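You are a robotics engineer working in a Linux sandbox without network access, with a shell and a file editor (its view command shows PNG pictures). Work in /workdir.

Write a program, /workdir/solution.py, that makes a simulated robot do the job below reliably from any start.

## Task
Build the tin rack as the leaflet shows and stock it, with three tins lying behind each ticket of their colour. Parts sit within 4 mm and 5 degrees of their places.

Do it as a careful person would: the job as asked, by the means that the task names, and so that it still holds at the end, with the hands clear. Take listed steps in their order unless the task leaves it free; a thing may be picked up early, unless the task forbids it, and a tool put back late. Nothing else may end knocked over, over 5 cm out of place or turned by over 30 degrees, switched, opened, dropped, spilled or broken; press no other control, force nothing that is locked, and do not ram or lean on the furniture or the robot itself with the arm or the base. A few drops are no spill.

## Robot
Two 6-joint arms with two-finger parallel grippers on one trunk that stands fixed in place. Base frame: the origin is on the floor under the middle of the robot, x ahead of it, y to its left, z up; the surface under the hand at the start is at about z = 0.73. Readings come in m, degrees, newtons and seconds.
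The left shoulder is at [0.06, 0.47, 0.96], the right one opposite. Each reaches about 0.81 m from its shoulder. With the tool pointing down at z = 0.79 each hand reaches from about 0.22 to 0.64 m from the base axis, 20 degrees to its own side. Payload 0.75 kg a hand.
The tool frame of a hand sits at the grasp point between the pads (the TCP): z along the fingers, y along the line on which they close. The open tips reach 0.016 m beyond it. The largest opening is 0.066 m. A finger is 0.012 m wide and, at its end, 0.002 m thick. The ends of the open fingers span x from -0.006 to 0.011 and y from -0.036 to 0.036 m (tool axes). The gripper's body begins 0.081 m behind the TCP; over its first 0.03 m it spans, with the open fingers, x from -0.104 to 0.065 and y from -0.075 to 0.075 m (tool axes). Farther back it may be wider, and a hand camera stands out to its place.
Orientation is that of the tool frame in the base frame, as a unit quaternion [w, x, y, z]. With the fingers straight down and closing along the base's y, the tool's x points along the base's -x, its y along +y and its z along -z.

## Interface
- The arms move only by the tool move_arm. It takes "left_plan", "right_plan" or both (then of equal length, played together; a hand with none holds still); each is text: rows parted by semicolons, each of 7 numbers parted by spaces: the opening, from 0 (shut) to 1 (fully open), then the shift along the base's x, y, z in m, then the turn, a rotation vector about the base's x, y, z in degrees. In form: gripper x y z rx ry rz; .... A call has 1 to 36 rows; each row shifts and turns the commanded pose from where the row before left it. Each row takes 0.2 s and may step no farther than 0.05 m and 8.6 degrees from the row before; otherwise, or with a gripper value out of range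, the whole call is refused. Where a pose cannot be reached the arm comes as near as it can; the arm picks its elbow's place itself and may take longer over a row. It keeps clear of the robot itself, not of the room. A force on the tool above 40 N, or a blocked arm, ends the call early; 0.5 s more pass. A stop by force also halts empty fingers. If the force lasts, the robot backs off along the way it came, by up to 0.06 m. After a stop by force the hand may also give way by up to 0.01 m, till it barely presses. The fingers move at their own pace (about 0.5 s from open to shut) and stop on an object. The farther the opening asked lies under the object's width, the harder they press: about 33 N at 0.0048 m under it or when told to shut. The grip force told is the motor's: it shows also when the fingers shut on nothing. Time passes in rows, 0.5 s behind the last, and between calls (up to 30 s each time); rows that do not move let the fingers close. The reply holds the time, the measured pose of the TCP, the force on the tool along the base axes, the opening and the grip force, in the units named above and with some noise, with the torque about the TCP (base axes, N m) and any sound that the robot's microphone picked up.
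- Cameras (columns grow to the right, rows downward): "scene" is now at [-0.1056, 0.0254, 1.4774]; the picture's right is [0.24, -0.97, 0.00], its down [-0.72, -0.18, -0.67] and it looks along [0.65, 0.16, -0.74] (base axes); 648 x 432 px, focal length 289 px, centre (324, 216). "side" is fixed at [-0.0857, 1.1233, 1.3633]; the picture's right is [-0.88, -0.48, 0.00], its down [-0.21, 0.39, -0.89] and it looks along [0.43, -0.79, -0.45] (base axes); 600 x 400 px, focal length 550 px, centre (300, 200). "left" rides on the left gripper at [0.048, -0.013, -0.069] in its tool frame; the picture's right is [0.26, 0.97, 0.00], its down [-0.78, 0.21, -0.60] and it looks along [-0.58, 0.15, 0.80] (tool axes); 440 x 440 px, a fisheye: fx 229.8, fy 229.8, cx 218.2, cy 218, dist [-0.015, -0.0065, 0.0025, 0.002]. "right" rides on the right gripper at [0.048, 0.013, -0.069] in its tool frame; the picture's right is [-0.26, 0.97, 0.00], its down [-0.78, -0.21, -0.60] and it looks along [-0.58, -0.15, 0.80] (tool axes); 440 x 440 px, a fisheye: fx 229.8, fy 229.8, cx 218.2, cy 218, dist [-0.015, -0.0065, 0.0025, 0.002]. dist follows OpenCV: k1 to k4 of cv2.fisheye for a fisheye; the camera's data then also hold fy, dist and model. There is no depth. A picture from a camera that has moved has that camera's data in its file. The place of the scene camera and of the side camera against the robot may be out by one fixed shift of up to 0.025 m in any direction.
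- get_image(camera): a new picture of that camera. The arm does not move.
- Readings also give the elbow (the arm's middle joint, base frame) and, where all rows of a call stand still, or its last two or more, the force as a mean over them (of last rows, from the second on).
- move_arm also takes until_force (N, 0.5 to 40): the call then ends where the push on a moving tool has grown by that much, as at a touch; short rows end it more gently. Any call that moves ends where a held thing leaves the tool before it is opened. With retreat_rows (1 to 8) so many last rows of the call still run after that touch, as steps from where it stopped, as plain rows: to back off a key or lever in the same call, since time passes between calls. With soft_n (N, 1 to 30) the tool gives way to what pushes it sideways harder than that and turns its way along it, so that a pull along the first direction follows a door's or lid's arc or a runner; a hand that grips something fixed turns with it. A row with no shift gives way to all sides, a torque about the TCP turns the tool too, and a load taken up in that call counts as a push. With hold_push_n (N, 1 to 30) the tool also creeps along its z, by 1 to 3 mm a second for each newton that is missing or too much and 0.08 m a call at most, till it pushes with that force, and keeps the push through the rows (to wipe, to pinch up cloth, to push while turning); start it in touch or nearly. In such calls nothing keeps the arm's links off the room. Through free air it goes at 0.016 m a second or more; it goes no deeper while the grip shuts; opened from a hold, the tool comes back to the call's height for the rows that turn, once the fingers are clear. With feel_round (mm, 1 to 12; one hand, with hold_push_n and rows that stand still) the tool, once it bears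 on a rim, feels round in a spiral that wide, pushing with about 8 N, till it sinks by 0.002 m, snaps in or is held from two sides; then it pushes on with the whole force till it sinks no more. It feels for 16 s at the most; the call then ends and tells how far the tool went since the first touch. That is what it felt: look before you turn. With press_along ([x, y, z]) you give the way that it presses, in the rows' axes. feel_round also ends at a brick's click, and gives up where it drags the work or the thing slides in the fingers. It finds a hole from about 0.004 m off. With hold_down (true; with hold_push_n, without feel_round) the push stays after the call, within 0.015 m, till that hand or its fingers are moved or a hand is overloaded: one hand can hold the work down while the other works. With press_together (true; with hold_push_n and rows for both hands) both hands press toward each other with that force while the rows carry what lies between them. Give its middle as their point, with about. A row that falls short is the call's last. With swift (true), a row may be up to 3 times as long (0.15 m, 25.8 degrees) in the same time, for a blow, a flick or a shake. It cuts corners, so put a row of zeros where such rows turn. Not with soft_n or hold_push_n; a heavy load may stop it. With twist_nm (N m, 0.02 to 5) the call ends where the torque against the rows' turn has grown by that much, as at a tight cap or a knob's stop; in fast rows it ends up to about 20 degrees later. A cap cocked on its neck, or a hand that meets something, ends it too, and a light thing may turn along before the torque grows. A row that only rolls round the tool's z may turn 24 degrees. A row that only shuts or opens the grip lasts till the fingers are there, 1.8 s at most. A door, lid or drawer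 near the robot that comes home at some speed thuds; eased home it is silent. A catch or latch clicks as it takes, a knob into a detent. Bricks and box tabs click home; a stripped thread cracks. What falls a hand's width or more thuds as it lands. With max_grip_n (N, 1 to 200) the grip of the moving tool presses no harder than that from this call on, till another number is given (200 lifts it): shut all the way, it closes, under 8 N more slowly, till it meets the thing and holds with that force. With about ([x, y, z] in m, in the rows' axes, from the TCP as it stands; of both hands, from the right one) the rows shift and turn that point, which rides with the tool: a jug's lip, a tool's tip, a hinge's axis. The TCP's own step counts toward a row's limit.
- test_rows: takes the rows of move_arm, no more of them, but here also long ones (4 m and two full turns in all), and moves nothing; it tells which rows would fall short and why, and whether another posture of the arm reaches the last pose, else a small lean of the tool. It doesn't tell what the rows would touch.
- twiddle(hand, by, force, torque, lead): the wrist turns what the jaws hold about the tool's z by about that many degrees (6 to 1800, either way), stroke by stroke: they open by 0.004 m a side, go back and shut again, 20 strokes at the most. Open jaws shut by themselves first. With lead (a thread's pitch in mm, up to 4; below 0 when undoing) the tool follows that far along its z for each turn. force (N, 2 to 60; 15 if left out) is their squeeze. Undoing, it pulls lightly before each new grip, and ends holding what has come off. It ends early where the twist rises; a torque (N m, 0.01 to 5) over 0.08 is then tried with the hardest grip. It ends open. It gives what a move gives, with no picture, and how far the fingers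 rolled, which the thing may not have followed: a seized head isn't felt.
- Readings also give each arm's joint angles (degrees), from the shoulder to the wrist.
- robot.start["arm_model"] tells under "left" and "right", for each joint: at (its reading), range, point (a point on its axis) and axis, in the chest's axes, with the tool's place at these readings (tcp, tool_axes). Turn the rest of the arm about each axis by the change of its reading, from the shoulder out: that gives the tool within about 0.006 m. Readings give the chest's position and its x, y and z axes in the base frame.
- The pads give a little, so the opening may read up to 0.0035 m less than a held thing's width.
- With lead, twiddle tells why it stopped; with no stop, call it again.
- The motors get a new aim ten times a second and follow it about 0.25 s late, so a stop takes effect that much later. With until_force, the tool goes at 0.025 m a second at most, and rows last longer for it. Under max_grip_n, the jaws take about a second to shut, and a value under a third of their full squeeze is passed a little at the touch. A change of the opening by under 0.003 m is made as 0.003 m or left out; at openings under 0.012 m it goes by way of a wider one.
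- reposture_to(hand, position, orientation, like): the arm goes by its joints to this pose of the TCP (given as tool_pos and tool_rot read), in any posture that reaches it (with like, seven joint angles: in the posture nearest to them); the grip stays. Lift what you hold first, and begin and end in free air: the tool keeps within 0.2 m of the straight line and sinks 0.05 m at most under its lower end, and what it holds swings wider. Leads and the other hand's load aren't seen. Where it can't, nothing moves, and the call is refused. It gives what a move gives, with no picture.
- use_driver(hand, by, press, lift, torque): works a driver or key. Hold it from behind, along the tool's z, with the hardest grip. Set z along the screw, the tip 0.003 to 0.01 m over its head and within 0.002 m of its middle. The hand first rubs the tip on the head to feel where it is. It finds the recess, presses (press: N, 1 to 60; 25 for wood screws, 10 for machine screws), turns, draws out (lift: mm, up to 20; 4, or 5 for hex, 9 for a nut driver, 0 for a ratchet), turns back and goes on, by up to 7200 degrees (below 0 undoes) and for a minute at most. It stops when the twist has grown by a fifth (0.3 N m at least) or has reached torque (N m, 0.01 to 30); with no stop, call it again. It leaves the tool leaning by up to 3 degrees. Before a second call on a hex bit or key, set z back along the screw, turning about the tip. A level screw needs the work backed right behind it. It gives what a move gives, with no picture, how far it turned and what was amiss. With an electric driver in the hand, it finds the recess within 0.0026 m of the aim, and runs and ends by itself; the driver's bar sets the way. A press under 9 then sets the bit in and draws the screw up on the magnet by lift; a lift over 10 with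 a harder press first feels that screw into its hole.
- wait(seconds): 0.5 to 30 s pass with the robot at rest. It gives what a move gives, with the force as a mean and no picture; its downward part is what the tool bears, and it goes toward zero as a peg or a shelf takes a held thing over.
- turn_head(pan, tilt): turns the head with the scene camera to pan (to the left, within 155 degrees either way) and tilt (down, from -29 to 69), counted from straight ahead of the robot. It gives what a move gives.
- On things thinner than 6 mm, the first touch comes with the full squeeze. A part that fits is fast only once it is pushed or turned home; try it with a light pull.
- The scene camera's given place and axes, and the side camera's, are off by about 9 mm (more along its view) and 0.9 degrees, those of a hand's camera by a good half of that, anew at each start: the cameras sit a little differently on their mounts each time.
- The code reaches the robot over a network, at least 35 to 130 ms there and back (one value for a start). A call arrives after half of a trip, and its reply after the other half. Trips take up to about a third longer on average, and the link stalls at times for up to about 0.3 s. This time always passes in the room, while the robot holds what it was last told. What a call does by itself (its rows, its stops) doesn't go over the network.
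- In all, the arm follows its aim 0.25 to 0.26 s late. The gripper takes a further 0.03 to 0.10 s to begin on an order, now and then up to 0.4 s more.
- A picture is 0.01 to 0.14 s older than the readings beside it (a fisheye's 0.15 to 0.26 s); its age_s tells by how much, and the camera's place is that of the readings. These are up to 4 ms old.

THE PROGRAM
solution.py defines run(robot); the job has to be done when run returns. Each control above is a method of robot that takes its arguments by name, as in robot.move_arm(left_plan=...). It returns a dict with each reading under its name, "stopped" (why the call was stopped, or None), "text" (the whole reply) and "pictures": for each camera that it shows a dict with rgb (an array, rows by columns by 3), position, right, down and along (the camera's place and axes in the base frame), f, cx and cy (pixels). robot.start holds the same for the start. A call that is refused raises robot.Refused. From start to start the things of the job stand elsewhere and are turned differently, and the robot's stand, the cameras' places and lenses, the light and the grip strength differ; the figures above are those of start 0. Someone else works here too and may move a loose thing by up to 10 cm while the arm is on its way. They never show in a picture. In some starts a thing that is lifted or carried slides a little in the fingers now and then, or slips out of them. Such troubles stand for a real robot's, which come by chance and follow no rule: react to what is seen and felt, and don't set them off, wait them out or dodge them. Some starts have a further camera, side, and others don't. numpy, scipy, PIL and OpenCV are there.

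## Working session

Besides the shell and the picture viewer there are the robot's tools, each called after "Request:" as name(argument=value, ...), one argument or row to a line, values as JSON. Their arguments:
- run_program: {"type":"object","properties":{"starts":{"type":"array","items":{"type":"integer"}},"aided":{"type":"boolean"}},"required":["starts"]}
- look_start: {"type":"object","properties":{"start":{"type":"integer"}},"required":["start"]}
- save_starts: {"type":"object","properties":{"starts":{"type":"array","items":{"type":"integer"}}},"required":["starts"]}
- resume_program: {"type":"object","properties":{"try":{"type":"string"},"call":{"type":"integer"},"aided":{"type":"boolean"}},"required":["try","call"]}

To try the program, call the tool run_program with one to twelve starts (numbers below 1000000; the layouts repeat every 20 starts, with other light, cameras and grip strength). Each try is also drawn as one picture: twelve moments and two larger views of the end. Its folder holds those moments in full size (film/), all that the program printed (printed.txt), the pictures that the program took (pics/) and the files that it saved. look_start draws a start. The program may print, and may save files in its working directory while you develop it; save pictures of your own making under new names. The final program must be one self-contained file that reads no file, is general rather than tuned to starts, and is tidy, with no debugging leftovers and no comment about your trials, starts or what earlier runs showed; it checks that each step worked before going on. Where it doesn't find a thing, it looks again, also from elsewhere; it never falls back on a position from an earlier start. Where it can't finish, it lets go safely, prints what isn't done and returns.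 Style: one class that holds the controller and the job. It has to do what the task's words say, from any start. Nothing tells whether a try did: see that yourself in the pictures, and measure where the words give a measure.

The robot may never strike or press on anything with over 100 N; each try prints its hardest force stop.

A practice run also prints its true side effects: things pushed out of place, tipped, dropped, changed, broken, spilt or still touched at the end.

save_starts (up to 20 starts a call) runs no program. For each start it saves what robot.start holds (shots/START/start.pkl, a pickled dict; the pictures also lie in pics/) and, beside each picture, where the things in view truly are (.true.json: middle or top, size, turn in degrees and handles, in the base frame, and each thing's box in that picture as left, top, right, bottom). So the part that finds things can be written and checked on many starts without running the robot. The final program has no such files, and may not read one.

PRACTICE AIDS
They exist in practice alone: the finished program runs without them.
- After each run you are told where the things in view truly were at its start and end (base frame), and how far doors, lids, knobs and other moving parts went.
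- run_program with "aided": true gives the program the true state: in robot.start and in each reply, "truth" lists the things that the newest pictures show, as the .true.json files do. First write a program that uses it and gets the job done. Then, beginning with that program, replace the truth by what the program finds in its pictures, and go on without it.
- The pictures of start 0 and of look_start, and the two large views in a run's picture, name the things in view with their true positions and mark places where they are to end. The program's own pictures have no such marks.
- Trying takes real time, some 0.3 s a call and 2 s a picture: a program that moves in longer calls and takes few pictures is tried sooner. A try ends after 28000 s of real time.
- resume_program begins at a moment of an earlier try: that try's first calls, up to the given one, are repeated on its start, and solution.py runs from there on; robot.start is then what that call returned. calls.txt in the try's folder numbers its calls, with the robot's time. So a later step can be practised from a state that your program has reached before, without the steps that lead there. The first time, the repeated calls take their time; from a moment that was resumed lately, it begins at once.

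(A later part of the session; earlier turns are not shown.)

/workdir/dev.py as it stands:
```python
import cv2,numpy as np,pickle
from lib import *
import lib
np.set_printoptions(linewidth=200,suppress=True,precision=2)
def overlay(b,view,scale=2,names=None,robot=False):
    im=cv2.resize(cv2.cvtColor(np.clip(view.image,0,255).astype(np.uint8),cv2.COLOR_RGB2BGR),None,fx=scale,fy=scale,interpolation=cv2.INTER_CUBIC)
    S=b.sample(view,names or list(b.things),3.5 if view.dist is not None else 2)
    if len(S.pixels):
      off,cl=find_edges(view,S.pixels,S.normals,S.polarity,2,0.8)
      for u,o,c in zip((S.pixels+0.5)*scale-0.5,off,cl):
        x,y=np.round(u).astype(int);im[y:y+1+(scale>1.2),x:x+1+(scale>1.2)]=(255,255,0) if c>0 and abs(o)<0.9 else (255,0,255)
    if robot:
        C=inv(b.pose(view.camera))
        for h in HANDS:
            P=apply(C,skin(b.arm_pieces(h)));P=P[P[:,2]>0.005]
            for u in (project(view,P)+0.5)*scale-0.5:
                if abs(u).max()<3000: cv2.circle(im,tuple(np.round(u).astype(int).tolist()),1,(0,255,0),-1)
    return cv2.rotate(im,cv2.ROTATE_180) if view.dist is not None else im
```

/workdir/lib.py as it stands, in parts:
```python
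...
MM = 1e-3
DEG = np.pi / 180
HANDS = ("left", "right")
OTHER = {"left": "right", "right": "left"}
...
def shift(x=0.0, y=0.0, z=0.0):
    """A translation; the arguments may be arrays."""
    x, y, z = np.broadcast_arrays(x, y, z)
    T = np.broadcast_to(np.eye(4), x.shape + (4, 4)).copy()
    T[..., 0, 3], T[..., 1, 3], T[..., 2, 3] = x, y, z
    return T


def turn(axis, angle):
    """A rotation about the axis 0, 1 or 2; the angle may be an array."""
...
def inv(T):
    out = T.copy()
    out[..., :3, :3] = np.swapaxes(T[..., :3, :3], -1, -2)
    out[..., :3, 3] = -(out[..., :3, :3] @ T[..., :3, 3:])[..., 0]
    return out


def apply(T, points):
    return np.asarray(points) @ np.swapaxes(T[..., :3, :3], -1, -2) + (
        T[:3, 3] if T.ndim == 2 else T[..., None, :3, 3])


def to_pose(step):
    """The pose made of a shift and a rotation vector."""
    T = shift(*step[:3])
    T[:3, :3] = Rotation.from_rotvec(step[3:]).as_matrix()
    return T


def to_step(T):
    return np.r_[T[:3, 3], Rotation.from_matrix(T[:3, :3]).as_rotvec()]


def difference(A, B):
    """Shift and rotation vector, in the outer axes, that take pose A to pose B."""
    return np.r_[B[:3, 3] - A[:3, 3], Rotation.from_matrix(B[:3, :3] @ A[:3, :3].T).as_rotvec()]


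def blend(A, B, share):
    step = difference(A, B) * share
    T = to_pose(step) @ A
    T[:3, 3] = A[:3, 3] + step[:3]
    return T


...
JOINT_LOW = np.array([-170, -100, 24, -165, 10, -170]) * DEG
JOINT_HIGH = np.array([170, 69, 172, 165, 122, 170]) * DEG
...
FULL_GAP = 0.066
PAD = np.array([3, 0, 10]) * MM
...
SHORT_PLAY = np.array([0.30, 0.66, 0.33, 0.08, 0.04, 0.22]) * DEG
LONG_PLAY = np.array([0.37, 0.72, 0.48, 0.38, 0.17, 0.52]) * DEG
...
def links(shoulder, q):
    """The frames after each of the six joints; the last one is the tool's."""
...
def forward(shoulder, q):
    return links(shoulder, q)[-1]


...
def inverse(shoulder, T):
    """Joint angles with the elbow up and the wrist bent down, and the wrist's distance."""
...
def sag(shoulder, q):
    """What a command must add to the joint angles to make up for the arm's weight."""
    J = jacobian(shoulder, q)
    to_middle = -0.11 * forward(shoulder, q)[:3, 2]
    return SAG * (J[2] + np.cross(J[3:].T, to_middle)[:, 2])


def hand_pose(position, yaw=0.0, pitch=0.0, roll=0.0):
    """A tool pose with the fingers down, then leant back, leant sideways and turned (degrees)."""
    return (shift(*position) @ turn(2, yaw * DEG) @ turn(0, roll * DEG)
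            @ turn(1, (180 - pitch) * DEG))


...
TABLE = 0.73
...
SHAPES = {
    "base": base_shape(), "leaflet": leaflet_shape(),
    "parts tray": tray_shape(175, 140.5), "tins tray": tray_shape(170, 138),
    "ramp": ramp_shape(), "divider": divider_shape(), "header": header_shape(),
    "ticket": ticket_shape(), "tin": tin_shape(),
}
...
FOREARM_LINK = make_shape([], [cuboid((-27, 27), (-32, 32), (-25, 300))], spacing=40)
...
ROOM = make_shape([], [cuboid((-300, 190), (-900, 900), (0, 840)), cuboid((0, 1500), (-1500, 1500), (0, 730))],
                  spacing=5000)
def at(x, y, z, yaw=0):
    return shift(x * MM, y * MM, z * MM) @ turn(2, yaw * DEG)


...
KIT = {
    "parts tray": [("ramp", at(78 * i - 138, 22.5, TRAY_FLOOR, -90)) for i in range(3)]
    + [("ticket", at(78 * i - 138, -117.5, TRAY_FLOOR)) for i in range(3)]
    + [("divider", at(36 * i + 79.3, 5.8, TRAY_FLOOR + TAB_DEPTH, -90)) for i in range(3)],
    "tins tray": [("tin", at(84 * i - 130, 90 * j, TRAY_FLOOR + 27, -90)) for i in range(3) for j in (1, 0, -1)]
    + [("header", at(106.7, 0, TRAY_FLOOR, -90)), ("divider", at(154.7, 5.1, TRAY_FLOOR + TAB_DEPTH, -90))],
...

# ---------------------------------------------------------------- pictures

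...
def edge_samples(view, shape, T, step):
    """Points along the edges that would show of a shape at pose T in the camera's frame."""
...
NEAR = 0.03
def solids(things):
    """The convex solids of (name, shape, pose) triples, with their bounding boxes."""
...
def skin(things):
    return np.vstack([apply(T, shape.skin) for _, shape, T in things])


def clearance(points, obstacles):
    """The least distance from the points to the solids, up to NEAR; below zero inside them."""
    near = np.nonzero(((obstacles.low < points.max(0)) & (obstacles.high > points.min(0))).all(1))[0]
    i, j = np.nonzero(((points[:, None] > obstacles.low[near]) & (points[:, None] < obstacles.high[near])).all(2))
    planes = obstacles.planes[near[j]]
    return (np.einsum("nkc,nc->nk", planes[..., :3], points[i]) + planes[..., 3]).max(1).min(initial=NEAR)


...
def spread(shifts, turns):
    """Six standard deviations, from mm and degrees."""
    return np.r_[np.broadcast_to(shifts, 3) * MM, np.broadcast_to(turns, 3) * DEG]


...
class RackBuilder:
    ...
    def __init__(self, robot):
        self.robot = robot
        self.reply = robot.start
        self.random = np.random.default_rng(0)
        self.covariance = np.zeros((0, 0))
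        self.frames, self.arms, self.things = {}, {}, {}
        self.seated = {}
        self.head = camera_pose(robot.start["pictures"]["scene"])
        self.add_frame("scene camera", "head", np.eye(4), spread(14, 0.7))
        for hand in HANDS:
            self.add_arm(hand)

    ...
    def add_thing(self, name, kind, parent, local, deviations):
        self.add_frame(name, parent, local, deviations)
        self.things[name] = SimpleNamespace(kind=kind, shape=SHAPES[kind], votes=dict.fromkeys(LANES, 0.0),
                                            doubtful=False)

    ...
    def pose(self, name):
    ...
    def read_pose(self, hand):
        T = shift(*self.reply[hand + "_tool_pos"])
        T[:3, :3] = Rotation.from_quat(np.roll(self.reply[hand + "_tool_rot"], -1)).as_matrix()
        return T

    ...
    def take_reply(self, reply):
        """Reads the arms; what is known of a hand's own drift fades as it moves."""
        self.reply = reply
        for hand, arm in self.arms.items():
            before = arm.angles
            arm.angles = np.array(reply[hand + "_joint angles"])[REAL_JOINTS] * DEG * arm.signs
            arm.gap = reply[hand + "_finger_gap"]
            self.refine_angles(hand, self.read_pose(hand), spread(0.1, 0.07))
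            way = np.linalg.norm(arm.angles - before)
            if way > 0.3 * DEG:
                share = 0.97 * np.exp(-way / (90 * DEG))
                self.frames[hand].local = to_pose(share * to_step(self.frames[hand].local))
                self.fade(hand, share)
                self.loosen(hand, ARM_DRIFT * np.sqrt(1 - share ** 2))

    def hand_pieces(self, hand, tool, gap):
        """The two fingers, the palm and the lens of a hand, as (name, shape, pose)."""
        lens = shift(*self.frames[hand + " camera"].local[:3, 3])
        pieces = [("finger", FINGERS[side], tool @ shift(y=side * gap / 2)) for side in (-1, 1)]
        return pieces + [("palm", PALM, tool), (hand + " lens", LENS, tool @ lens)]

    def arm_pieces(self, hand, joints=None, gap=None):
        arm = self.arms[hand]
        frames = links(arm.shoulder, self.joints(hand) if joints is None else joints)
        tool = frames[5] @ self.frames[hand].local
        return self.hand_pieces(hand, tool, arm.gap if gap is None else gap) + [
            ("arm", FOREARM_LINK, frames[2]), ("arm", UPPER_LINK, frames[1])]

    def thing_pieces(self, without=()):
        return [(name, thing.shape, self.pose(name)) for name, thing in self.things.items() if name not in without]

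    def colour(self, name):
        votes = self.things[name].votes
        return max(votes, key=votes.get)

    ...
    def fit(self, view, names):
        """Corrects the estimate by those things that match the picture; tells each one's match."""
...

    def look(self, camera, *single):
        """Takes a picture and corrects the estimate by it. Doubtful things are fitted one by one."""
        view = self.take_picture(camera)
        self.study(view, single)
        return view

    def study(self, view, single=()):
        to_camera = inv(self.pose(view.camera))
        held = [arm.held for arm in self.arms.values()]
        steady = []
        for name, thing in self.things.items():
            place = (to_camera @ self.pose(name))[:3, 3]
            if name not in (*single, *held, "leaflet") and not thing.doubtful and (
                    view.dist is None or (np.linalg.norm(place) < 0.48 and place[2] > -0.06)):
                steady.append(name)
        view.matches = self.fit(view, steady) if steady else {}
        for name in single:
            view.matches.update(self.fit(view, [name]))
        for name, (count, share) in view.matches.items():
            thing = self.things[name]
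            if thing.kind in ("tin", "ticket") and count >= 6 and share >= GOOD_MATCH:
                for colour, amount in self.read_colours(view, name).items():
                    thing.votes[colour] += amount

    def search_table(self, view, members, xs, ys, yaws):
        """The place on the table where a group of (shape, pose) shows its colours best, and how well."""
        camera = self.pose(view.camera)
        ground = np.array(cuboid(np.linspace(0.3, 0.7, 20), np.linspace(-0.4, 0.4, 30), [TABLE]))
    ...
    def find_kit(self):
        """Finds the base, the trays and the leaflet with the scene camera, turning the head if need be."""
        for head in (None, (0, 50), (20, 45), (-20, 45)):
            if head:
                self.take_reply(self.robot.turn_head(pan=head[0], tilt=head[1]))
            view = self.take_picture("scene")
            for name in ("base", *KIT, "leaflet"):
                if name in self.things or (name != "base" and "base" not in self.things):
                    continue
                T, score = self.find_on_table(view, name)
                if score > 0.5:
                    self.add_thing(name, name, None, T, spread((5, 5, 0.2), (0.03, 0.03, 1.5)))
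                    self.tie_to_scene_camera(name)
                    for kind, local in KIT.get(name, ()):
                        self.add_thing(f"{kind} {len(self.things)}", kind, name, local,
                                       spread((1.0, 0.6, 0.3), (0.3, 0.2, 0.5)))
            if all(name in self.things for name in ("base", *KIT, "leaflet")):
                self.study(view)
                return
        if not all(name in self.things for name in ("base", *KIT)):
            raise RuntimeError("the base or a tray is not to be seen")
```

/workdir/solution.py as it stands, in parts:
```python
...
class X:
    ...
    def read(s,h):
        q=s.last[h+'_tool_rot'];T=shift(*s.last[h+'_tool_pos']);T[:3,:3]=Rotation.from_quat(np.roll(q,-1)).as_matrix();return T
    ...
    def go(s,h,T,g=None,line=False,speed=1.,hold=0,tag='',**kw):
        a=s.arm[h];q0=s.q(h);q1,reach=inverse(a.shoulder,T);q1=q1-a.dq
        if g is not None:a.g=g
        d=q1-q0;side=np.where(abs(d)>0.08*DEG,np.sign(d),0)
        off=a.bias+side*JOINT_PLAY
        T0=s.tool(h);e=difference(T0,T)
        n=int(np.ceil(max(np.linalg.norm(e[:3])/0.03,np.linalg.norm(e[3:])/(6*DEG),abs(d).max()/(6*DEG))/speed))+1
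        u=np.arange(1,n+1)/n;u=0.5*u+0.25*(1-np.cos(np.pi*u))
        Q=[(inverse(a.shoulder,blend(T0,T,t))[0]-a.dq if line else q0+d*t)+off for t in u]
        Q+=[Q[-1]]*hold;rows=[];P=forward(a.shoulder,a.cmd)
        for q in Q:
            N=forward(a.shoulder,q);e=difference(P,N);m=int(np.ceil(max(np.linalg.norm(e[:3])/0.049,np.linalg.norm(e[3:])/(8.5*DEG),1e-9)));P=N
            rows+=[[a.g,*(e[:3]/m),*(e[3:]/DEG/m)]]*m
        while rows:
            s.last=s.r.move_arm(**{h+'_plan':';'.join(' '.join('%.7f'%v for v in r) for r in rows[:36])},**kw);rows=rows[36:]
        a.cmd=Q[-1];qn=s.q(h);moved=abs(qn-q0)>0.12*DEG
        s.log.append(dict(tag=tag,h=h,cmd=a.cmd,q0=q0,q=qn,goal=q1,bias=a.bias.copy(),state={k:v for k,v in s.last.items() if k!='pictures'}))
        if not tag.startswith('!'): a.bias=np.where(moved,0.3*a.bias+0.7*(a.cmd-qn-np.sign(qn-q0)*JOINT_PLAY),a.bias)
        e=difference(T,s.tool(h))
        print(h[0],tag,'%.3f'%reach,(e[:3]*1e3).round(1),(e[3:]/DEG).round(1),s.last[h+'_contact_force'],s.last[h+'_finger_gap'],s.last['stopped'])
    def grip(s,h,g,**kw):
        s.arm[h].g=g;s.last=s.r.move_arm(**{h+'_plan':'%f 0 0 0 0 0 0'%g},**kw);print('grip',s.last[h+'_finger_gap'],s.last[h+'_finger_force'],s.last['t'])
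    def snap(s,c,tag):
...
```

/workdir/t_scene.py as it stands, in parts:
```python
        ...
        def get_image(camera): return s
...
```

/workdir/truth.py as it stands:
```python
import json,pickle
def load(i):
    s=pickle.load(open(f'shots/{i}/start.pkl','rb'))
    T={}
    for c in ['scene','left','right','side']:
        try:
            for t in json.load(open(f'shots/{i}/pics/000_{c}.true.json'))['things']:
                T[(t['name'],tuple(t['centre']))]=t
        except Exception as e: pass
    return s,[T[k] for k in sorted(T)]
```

```bash
cd /workdir && python - <<'E'
s=open('src/50_look.py').read()
old=s[s.index('    def study(self'):s.index('        for name, (count, share) in view.matches.items():')]
new='''    def study(self, view, single=()):
        """Fits the base and each tray with what stands on it, the plainest to see first."""
        to_camera = inv(self.pose(view.camera))
        held = [arm.held for arm in self.arms.values()]
        families, sizes = {}, {}
        for name, thing in self.things.items():
            if name in (*single, *held, "leaflet") or thing.doubtful:
                continue
            T = to_camera @ self.pose(name)
            if view.dist is None or np.linalg.norm(T[:3, 3]) < 0.48:
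                root = self.frames[name].parent or name
                size = len(edge_samples(view, thing.shape, T, 9)[0])
                if size:
                    families.setdefault(root, []).append(name)
                    sizes[root] = sizes.get(root, 0) + size * (3 if name == "base" else 1)
        view.matches = {}
        for root in sorted(families, key=sizes.get, reverse=True):
            view.matches.update(self.fit(view, families[root]))
        for name in single:
            view.matches.update(self.fit(view, [name]))
'''
s=s.replace(old,new).replace('if score > 0.5:','if score > 0.4:')
s=s.replace('''    def look(self, camera, *single):
        """Takes a picture and corrects the estimate by it. Doubtful things are fitted one by one."""''','''    def look(self, camera, *single):
        """Takes a picture and corrects the estimate by it; the named things are fitted one by one."""''')
open('src/50_look.py','w').write(s)
E
cat > src/60_motion.py <<'E'

    # ------------------------------------------------------------ moving

    def solve(self, hand, tool):
        """The true joint angles that put the tool at a pose."""
        return inverse(self.arms[hand].shoulder, tool @ inv(self.frames[hand].local))[0]

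    def strain(self, hand, joints):
        """A cost for coming near the joints' limits; infinite beyond them."""
        angles = joints - self.arms[hand].error
        room = np.minimum(angles - JOINT_LOW, JOINT_HIGH - angles) / DEG
        room[..., 2] = np.minimum(room[..., 2], joints[..., 2] / DEG - 20)
        cost = (np.maximum(1 - room / (10, 5, 20, 30, 20, 25), 0) ** 2).sum(-1)
        return np.where(room.min(-1) > 0, cost, np.inf)

    def send(self, hand, commands, **options):
        """Sends joint commands as rows of tool steps; tells whether all of them ran."""
        arm = self.arms[hand]
        rows, before = [], forward(arm.shoulder, arm.command)
        for after in forward(arm.shoulder, np.array(commands)):
            step = difference(before, after) / spread(1000, 1)
            count = int(max(np.linalg.norm(step[:3]) / 0.049, np.linalg.norm(step[3:]) / 8.5)) + 1
            rows += [" ".join(f"{v:.7f}" for v in (arm.opening / FULL_GAP, *step / count))] * count
            before = after
        arm.command = commands[-1]
        for first in range(0, len(rows), 36):
            self.take_reply(self.robot.move_arm(**{hand + "_plan": ";".join(rows[first:first + 36])}, **options))
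            if self.reply["stopped"]:
                arm.command = arm.angles + sag(arm.shoulder, arm.angles) + arm.trim
                return False
        return True

    def drive(self, hand, path, pace=1.0, touching=False):
        """Follows a path of true joint angles, leading each joint by its sag and its friction."""
        arm = self.arms[hand]
        path = np.vstack([self.joints(hand), *path]) - arm.error
        tools = forward(arm.shoulder, path)
        steps = np.array([difference(a, b) for a, b in zip(tools, tools[1:])])
        effort = np.max([np.linalg.norm(steps[:, :3], axis=1) / 0.036, np.linalg.norm(steps[:, 3:], axis=1) / (7 * DEG),
                         abs(np.diff(path, axis=0)).max(1) / (7 * DEG)], axis=0) / pace
        effort = np.r_[0, np.cumsum(effort + 1e-6)]
        speeds = np.ones(int(effort[-1] + 2))
        speeds[[0, -1]] = 0.5
        marks = np.cumsum(speeds) / speeds.sum() * effort[-1]
        goals = np.stack([np.interp(marks, effort, path[:, j]) for j in range(6)], 1)
        commands, reached, run = [], path[0], np.zeros(6)
        for goal in goals:
            moving = abs(goal - reached) > 0.06 * DEG
            run = np.where(moving, goal - reached + run * (run * (goal - reached) > 0), run)
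            reached = np.where(moving, goal, reached)
            play = SHORT_PLAY + (LONG_PLAY - SHORT_PLAY) * np.minimum(abs(run) / (3 * DEG), 1)
            commands.append(goal + sag(arm.shoulder, goal) + arm.trim + np.sign(run) * play)
        done = self.send(hand, commands + commands[-1:])
        miss = goals[-1] - arm.angles
        if done and not touching:
            arm.trim = arm.trim + np.where(abs(run) > 0.3 * DEG, 0.5, 0.2) * np.clip(miss, -2 * DEG, 2 * DEG)
        return done and abs(miss).max() < 3 * DEG

    def glide(self, hand, *poses, pace=0.6, touching=False):
        """Moves the tool along straight lines through the poses."""
        path, before = [], self.pose(hand)
        for after in poses:
            count = int(np.linalg.norm(difference(before, after) / spread(6, 3))) + 1
            path += [self.solve(hand, blend(before, after, k / count)) for k in range(1, count + 1)]
            before = after
        return self.drive(hand, path, pace, touching)

    def grip(self, hand, gap, **options):
        self.arms[hand].opening = min(gap, FULL_GAP)
        self.send(hand, [self.arms[hand].command], **options)

    def obstacles(self, hand, without=(), other_arm=True):
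        pieces = self.thing_pieces((self.arms[hand].held, *without)) + [("room", ROOM, np.eye(4))]
        return solids(pieces + (self.arm_pieces(OTHER[hand]) if other_arm else []))

    def moving_skin(self, hand, gap):
        """The points of a hand and of what it holds, in the tool's frame."""
        pieces, held = self.hand_pieces(hand, np.eye(4), gap), self.arms[hand].held
        if held:
            pieces.append((held, self.things[held].shape, self.frames[held].local))
        return skin(pieces)

    def room_at(self, hand, joints, points, obstacles):
        frames = links(self.arms[hand].shoulder, joints)
        return min(clearance(apply(frames[5], points), obstacles),
                   clearance(apply(frames[2], FOREARM_LINK.skin), obstacles))

    def find_path(self, hand, goal):
        """Joint angles from here to the goal that keep clear of everything, or None."""
        arm, start = self.arms[hand], self.joints(hand)
        points, obstacles = self.moving_skin(hand, max(arm.gap, arm.opening)), self.obstacles(hand)
        ends = [(q, self.room_at(hand, q, points, obstacles) - 1.5 * MM) for q in (start, goal)]
        known = {}

        def between(a, b):
            count = int(abs((b - a) * (2, 2, 1.5, 1, 1, 1)).max() / (5 * DEG)) + 1
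            return [a + (b - a) * k / count for k in range(1, count + 1)]

        def free(a, b):
            key = (a.tobytes(), b.tobytes())
            if key not in known:
                known[key] = all(
                    self.room_at(hand, q, points, obstacles)
                    > min(22 * MM, *(room + 0.06 * np.linalg.norm(q - end) for end, room in ends))
                    for q in self.random.permutation(between(a, b)))
            return known[key]

        def aside(q):
            tool = forward(arm.shoulder, q)
            poses = [shift(z=up) @ tool @ shift(z=-back)
                     for up, back in ((0.04, 0), (0.09, 0), (0, 0.05), (0.05, 0.08))]
            return ([q] + [inverse(arm.shoulder, T)[0] for T in poses]
                    + [q + np.array([0, -a, b, 0, a - b, 0]) * DEG for a, b in ((8, 0), (16, 4), (28, 14), (45, 35))])

        routes = [(start, a, b, goal) for a in aside(start) for b in aside(goal)]
        for _ in range(150):
            middle = (start + goal) / 2 + ((0, -15, 5, 0, 0, 0) + self.random.standard_normal(6) * 18) * DEG
            a, b = routes[self.random.integers(81)][1:3]
            routes.append((start, a, middle, b, goal))
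        routes.sort(key=lambda route: np.linalg.norm(np.diff(route, axis=0) * (2, 2, 2, 1, 1, 0.6), axis=1).sum())
        for route in routes:
            vias = [q for q in route[1:-1] if q is not start and q is not goal]
            legs = list(zip(route, route[1:]))
            if all(np.isfinite(self.strain(hand, q)) for q in vias) and all(free(a, b) for a, b in legs):
                return [q for a, b in legs for q in between(a, b)]
        return None

    def travel(self, hand, tool, opening=None, make_way=True):
        """Goes to a pose round all obstacles; the other hand makes way if it is free to."""
        arm, other = self.arms[hand], OTHER[hand]
        if opening is not None:
            arm.opening = opening
        goal = self.solve(hand, tool)
        may_park = make_way and not self.arms[other].held
        if may_park and self.room_at(hand, goal, self.moving_skin(hand, arm.opening),
                                     solids(self.arm_pieces(other))) < NEAR:
            self.park(other)
        path = self.find_path(hand, goal)
        if path is None and may_park and self.park(other):
            path = self.find_path(hand, goal)
        return path is not None and self.drive(hand, path, 0.85 if arm.held else 1.0)

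    def rest_pose(self, hand):
        side = np.sign(self.arms[hand].shoulder[1])
        return hand_pose((0.36, 0.52 * side, 1.02), 10 * side)

    def park(self, hand):
        tool = self.rest_pose(hand)
        there = np.linalg.norm(difference(tool, self.pose(hand)) / spread(30, 10)) < 1
        return there or self.travel(hand, tool, make_way=False)

    def reset_command(self, hand):
        """Goes to the rest pose by the robot's own means, after which the command is known exactly."""
        arm, tool = self.arms[hand], self.rest_pose(hand)
        quaternion = np.roll(Rotation.from_matrix(tool[:3, :3]).as_quat(), 1)
        self.take_reply(self.robot.reposture_to(hand=hand, position=tool[:3, 3].tolist(),
                                                orientation=quaternion.tolist()))
        arm.command, arm.trim = inverse(arm.shoulder, tool)[0], np.zeros(6)

    def viewpoint(self, hand, target, azimuth, elevation, distance, aim):
        """The tool pose whose camera sees a point from that way, `aim` degrees off the fingers' line."""
        R = hand_pose((0, 0, 0), azimuth, 90 - elevation - aim)
        sight = R[:3, :3] @ (-np.sin(aim * DEG), 0, np.cos(aim * DEG))
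        return shift(*(target - distance * sight - R[:3, :3] @ self.arms[hand].mount[:3, 3])) @ R

    def visit(self, hand, target, wishes, make_way=True):
        """Takes the camera to the first of the wished (azimuth, elevation, distance, aim) that it can reach."""
        points, obstacles = self.moving_skin(hand, FULL_GAP), self.obstacles(hand, other_arm=not make_way)
        for wish in wishes:
            tool = self.viewpoint(hand, target, *wish)
            joints = self.solve(hand, tool)
            if (self.strain(hand, joints) < 0.6 and self.room_at(hand, joints, points, obstacles) >= NEAR
                    and self.travel(hand, tool, FULL_GAP, make_way)):
                return True
        return False

    def survey(self):
        """Finds everything, then lets each hand look at the base and its tray from several sides."""
        for hand in HANDS:
            self.reset_command(hand)
        self.find_kit()
        for hand in HANDS:
            side = np.sign(self.arms[hand].shoulder[1])
            tray = max(KIT, key=lambda name: side * self.pose(name)[1, 3])
            for name, azimuth, elevation, distance in (("base", -45, 55, 0.3), ("base", -100, 45, 0.24),
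                                                       ("base", 0, 45, 0.24), (tray, -5, 50, 0.27),
                                                       (tray, 70, 65, 0.27)):
                wishes = [(side * (azimuth + turn_by), elevation + tilt, distance + back, 22)
                          for back in (0, 0.04, 0.08) for tilt in (0, -10, 10) for turn_by in (0, -15, 15, -30, 30)]
                if self.visit(hand, self.pose(name)[:3, 3], wishes):
                    self.look(hand)
E
cat > src/x_dev.py <<'E'


# ---- development only
import pickle, time, copy, os
np.set_printoptions(linewidth=200, suppress=True, precision=1)
STATE = ('covariance', 'frames', 'arms', 'things', 'seated', 'head', 'random')


class Counted:
    def __init__(s, robot, n=0):
        s.r = robot; s.start = robot.start; s.Refused = robot.Refused; s.n = n
    def __getattr__(s, k):
        f = getattr(s.r, k)
        def g(**kw):
            s.n += 1
            return f(**kw)
        return g


class Dev(RackBuilder):
    def __init__(s, robot):
        super().__init__(Counted(robot)); s.moves = []; s.pics = 0; s.t0 = time.process_time(); s.out = open('dev.txt', 'w', buffering=1)
    def say(s, *a):
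        print('[%d %.0f]' % (s.robot.n, s.reply['t']), *a, file=s.out)
    def state(s):
        d = {k: getattr(s, k) for k in STATE}
        d['things'] = {n: SimpleNamespace(**{**vars(t), 'shape': None}) for n, t in s.things.items()}
        d['reply'] = {k: v for k, v in s.reply.items() if k != 'pictures'}
        return d
    def restore(s, d):
        for k, v in copy.deepcopy(d).items(): setattr(s, k, v)
        for t in s.things.values(): t.shape = SHAPES[t.kind]
    def mark(s, tag):
        pickle.dump(s.state(), open('state_%d.pkl' % s.robot.n, 'wb')); s.say('MARK', tag)
    def take_picture(s, camera):
        r = s.robot.get_image(camera=camera); s.picture = r['pictures'][camera]; s.truth = r.get('truth')
        real = s.robot; s.robot = SimpleNamespace(get_image=lambda camera: r)
        v = super().take_picture(camera); s.robot = real
        return v
    def study(s, view, single=()):
        s.pics += 1; before = copy.deepcopy(s.state()); C = s.pose(view.camera); t = time.process_time()
        old = {n: s.frames[n].local for n in (*single, 'base')}
        super().study(view, single)
        pickle.dump(dict(before=before, after=s.state(), picture=s.picture, camera=view.camera, single=single, matches=view.matches, call=s.robot.n, truth=s.truth), open('look_%d.pkl' % s.robot.n, 'wb'))
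        f = lambda d: '%s%s' % (d[:3] * 1e3, d[3:] / DEG)
        s.say('look', view.camera.split()[0], '%.1fs' % (time.process_time() - t), 'cam', f(difference(C, s.pose(view.camera))),
              ' '.join('%s:%d/%.2f' % (n.replace(' ', ''), c, m) for n, (c, m) in view.matches.items() if c >= 25 and (m < 0.5 or n == 'base') or n in single),
              *[n + f(to_step(inv(old[n]) @ s.frames[n].local)) for n in old if abs(to_step(inv(old[n]) @ s.frames[n].local)).max() > 6e-4])
    def send(s, hand, commands, **o):
        ok = super().send(hand, commands, **o)
        extra = [l for l in s.reply['text'].split('\n') if l.split(':')[0] not in s.reply and l.strip()]
        if not ok or extra: s.say('TEXT', s.reply['stopped'], extra)
        return ok
    def drive(s, hand, path, pace=1.0, touching=False):
        a = s.arms[hand]; q0 = a.angles; trim = a.trim; goal = path[-1] - a.error
        ok = super().drive(hand, path, pace, touching)
        e = difference(forward(a.shoulder, goal), forward(a.shoulder, a.angles))
        s.moves.append(dict(hand=hand, q0=q0, path=np.array(path) - a.error, cmd=a.command, q=a.angles, trim=trim, touching=touching, held=a.held, pace=pace, force=s.reply[hand + '_contact_force'], call=s.robot.n))
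        s.say(hand[0], 'touch' if touching else 'move', (s.pose(hand)[:3, 3] * 1e3).round().astype(int), 'err', e[:3] * 1e3, e[3:] / DEG, 'F', np.array(s.reply[hand + '_contact_force']), 'gap %.1f' % (a.gap * 1e3), '' if ok else 'FAILED')
        return ok
    def finish(s):
        pickle.dump(s.moves, open('moves.pkl', 'wb')); s.mark('end')
        print('cpu %.0f pics %d' % (time.process_time() - s.t0, s.pics))
E
cat > src/x_survey.py <<'E'


def run(robot):
    b = Dev(robot)
    try:
        b.survey()
        for h in HANDS: print(h, b.arms[h].error / DEG, to_step(inv(b.arms[h].mount) @ b.frames[h + ' camera'].local) / spread(1, 1))
        print(''.join(b.colour(n)[0] for n in b.things if b.things[n].kind in ('tin', 'ticket')), *[b.pose(n)[:2, 3] * 1e3 for n in ('base', 'ramp 2', 'tin 16', 'leaflet')])
    finally:
        b.finish()
E
cat > build.sh <<'E'
#!/bin/bash
# build.sh [extra dev files]: lib.py = all but run(); solution.py = lib + extras (or the final file with none)
cd /workdir; cat src/[1-8]*.py src/x_dev.py > lib.py
if [ $# = 0 ]; then cat src/[1-9]*.py > solution.py; else cat lib.py "$@" > solution.py; fi
python -c "import ast;ast.parse(open('solution.py').read())"
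E
chmod +x build.sh; ./build.sh src/x_survey.py
cat > fake.py <<'E'
"""kinematic stand-in for the robot, with perfect sight, to test planning offline"""
from dev import *
from truth import load
import io,sys
class FakeRobot:
    class Refused(Exception): pass
    def __init__(s,i):
        s.start,s.T=load(i);s.cmd={};s.gap={h:0.066 for h in HANDS};s.t=0;s.b=None
    def reply(s):
        r=dict(t=s.t,stopped=None,text='')
        for h in HANDS:
            a=s.b.arms[h];T=s.cmd.setdefault(h,forward(a.shoulder,a.angles));q,reach=inverse(a.shoulder,T)
            if reach>0.6045: print('REACH',h,reach)
            q=q-sag(a.shoulder,q);T=forward(a.shoulder,q)
            r[h+'_joint angles']=np.insert(q*a.signs/DEG,2,0);r[h+'_tool_pos']=T[:3,3];r[h+'_tool_rot']=np.roll(Rotation.from_matrix(T[:3,:3]).as_quat(),1)
            r[h+'_finger_gap']=s.gap[h];r[h+'_contact_force']=[0,0,0];r[h+'_finger_force']=0
        return r
    def reposture_to(s,hand,position,orientation):
        T=shift(*position);T[:3,:3]=Rotation.from_quat(np.roll(orientation,-1)).as_matrix();s.cmd[hand]=T;return s.reply()
    def move_arm(s,**kw):
        for h in HANDS:
            for row in kw.get(h+'_plan','').split(';'):
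                if not row: continue
                v=np.array(row.split(),float);T=s.cmd[h];N=to_pose(np.r_[0,0,0,v[4:]*DEG])@T;N[:3,3]=T[:3,3]+v[1:4];s.cmd[h]=N;s.t+=0.2
                assert np.linalg.norm(v[1:4])<=0.05 and np.linalg.norm(v[4:])<=8.6 and 0<=v[0]<=1
                w=s.b.width_between(h);s.gap[h]=max(v[0]*0.066,w)
        s.t+=0.6;return s.reply()
class Fake(Dev):
    def __init__(s,i,quiet=True):
        lib.SHORT_PLAY[:]=0;lib.LONG_PLAY[:]=0
        r=FakeRobot(i);super().__init__(r);r.b=s;s.T=r.T;s.out=io.StringIO() if quiet else sys.stdout;s.nlook=0
    def mark(s,tag): s.say('MARK',tag)
    def width_between(s,h):
        p=apply(s.pose(h),PAD)
        for n,t in s.things.items():
            if hasattr(t.shape,'width') and clearance(p[None],solids([(n,t.shape,s.pose(n))]))<0.001: return (t.shape.width-1)*MM
        return 0
    def find_kit(s):
        T=s.T;B=[t for t in T if 'base' in t['name']][0];r=min([t for t in T if t['name']=='ramp'],key=lambda t:t['centre'][0]);n=[t for t in T if t['name'].endswith(' tin')];c=np.mean([t['centre'] for t in n],0)
        P={'base':shift(*B['centre'][:2],TABLE)@at(1.8,0,0,B['yaw']+90),'parts tray':shift(r['centre'][0]+.138,r['centre'][1]-.0225,TABLE),'tins tray':shift(c[0],c[1],TABLE)@turn(2,(n[0]['yaw']+90)*DEG)@at(46,0,0),'leaflet':shift(B['centre'][0]+.17,B['centre'][1]-0.03,TABLE)}
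        for name,X in P.items():
            s.add_thing(name,name,None,X,spread(.1,.1))
            for kind,local in KIT.get(name,()): s.add_thing(f"{kind} {len(s.things)}",kind,name,local,spread(.1,.1))
        for n,c in zip([n for n in s.things if s.things[n].kind in('tin','ticket')],'brgrbggrbgbr'): s.things[n].votes[{'r':'red','g':'green','b':'blue'}[c]]=5
    def look(s,camera,*single):
        s.nlook+=1;return SimpleNamespace(camera=camera+' camera',matches={n:(100,0.9) for n in s.things})
E
python - <<'E'
from fake import *
import time
for i in (2,6,7):
    t=time.time();b=Fake(i,i!=7);b.survey();print(i,b.nlook,b.reply['t'],time.time()-t)
E
```

```text
2 10 34.79999999999997 0.4165325164794922
6 10 37.6 0.4265272617340088
[3 4] l move [493  84 920] err [-0.04  0.03 -0.03] [ 0.01  0.01 -0.  ] F [0 0 0] gap 66.0 
[4 6] l move [566  97 855] err [-0.03  0.02 -0.07] [ 0.01  0.01 -0.  ] F [0 0 0] gap 66.0 
[5 11] l move [464  10 855] err [-0.02  0.02 -0.05] [0.01 0.01 0.  ] F [0 0 0] gap 66.0 
[6 14] l move [443 316 887] err [-0.03  0.01 -0.04] [0.   0.01 0.  ] F [0 0 0] gap 66.0 
[7 17] l move [515 241 909] err [ 0.   -0.    0.04] [-0. -0. -0.] F [0 0 0] gap 66.0 
[8 21] r move [492 -89 918] err [-0.04 -0.04 -0.04] [-0.01  0.01  0.  ] F [0 0 0] gap 66.0 
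[9 24] r move [ 565 -103  854] err [-0.03 -0.02 -0.07] [-0.01  0.01  0.  ] F [0 0 0] gap 66.0 
[10 28] r move [462 -14 854] err [-0.02 -0.02 -0.05] [-0.01  0.01 -0.  ] F [0 0 0] gap 66.0 
[11 31] r move [ 429 -334  885] err [-0.02 -0.01 -0.03] [-0.  0.  0.] F [0 0 0] gap 66.0 
[12 34] r move [ 502 -256  908] err [ 0.   -0.    0.03] [ 0. -0.  0.] F [0 0 0] gap 66.0 
7 10 34.39999999999996 0.40421032905578613
```

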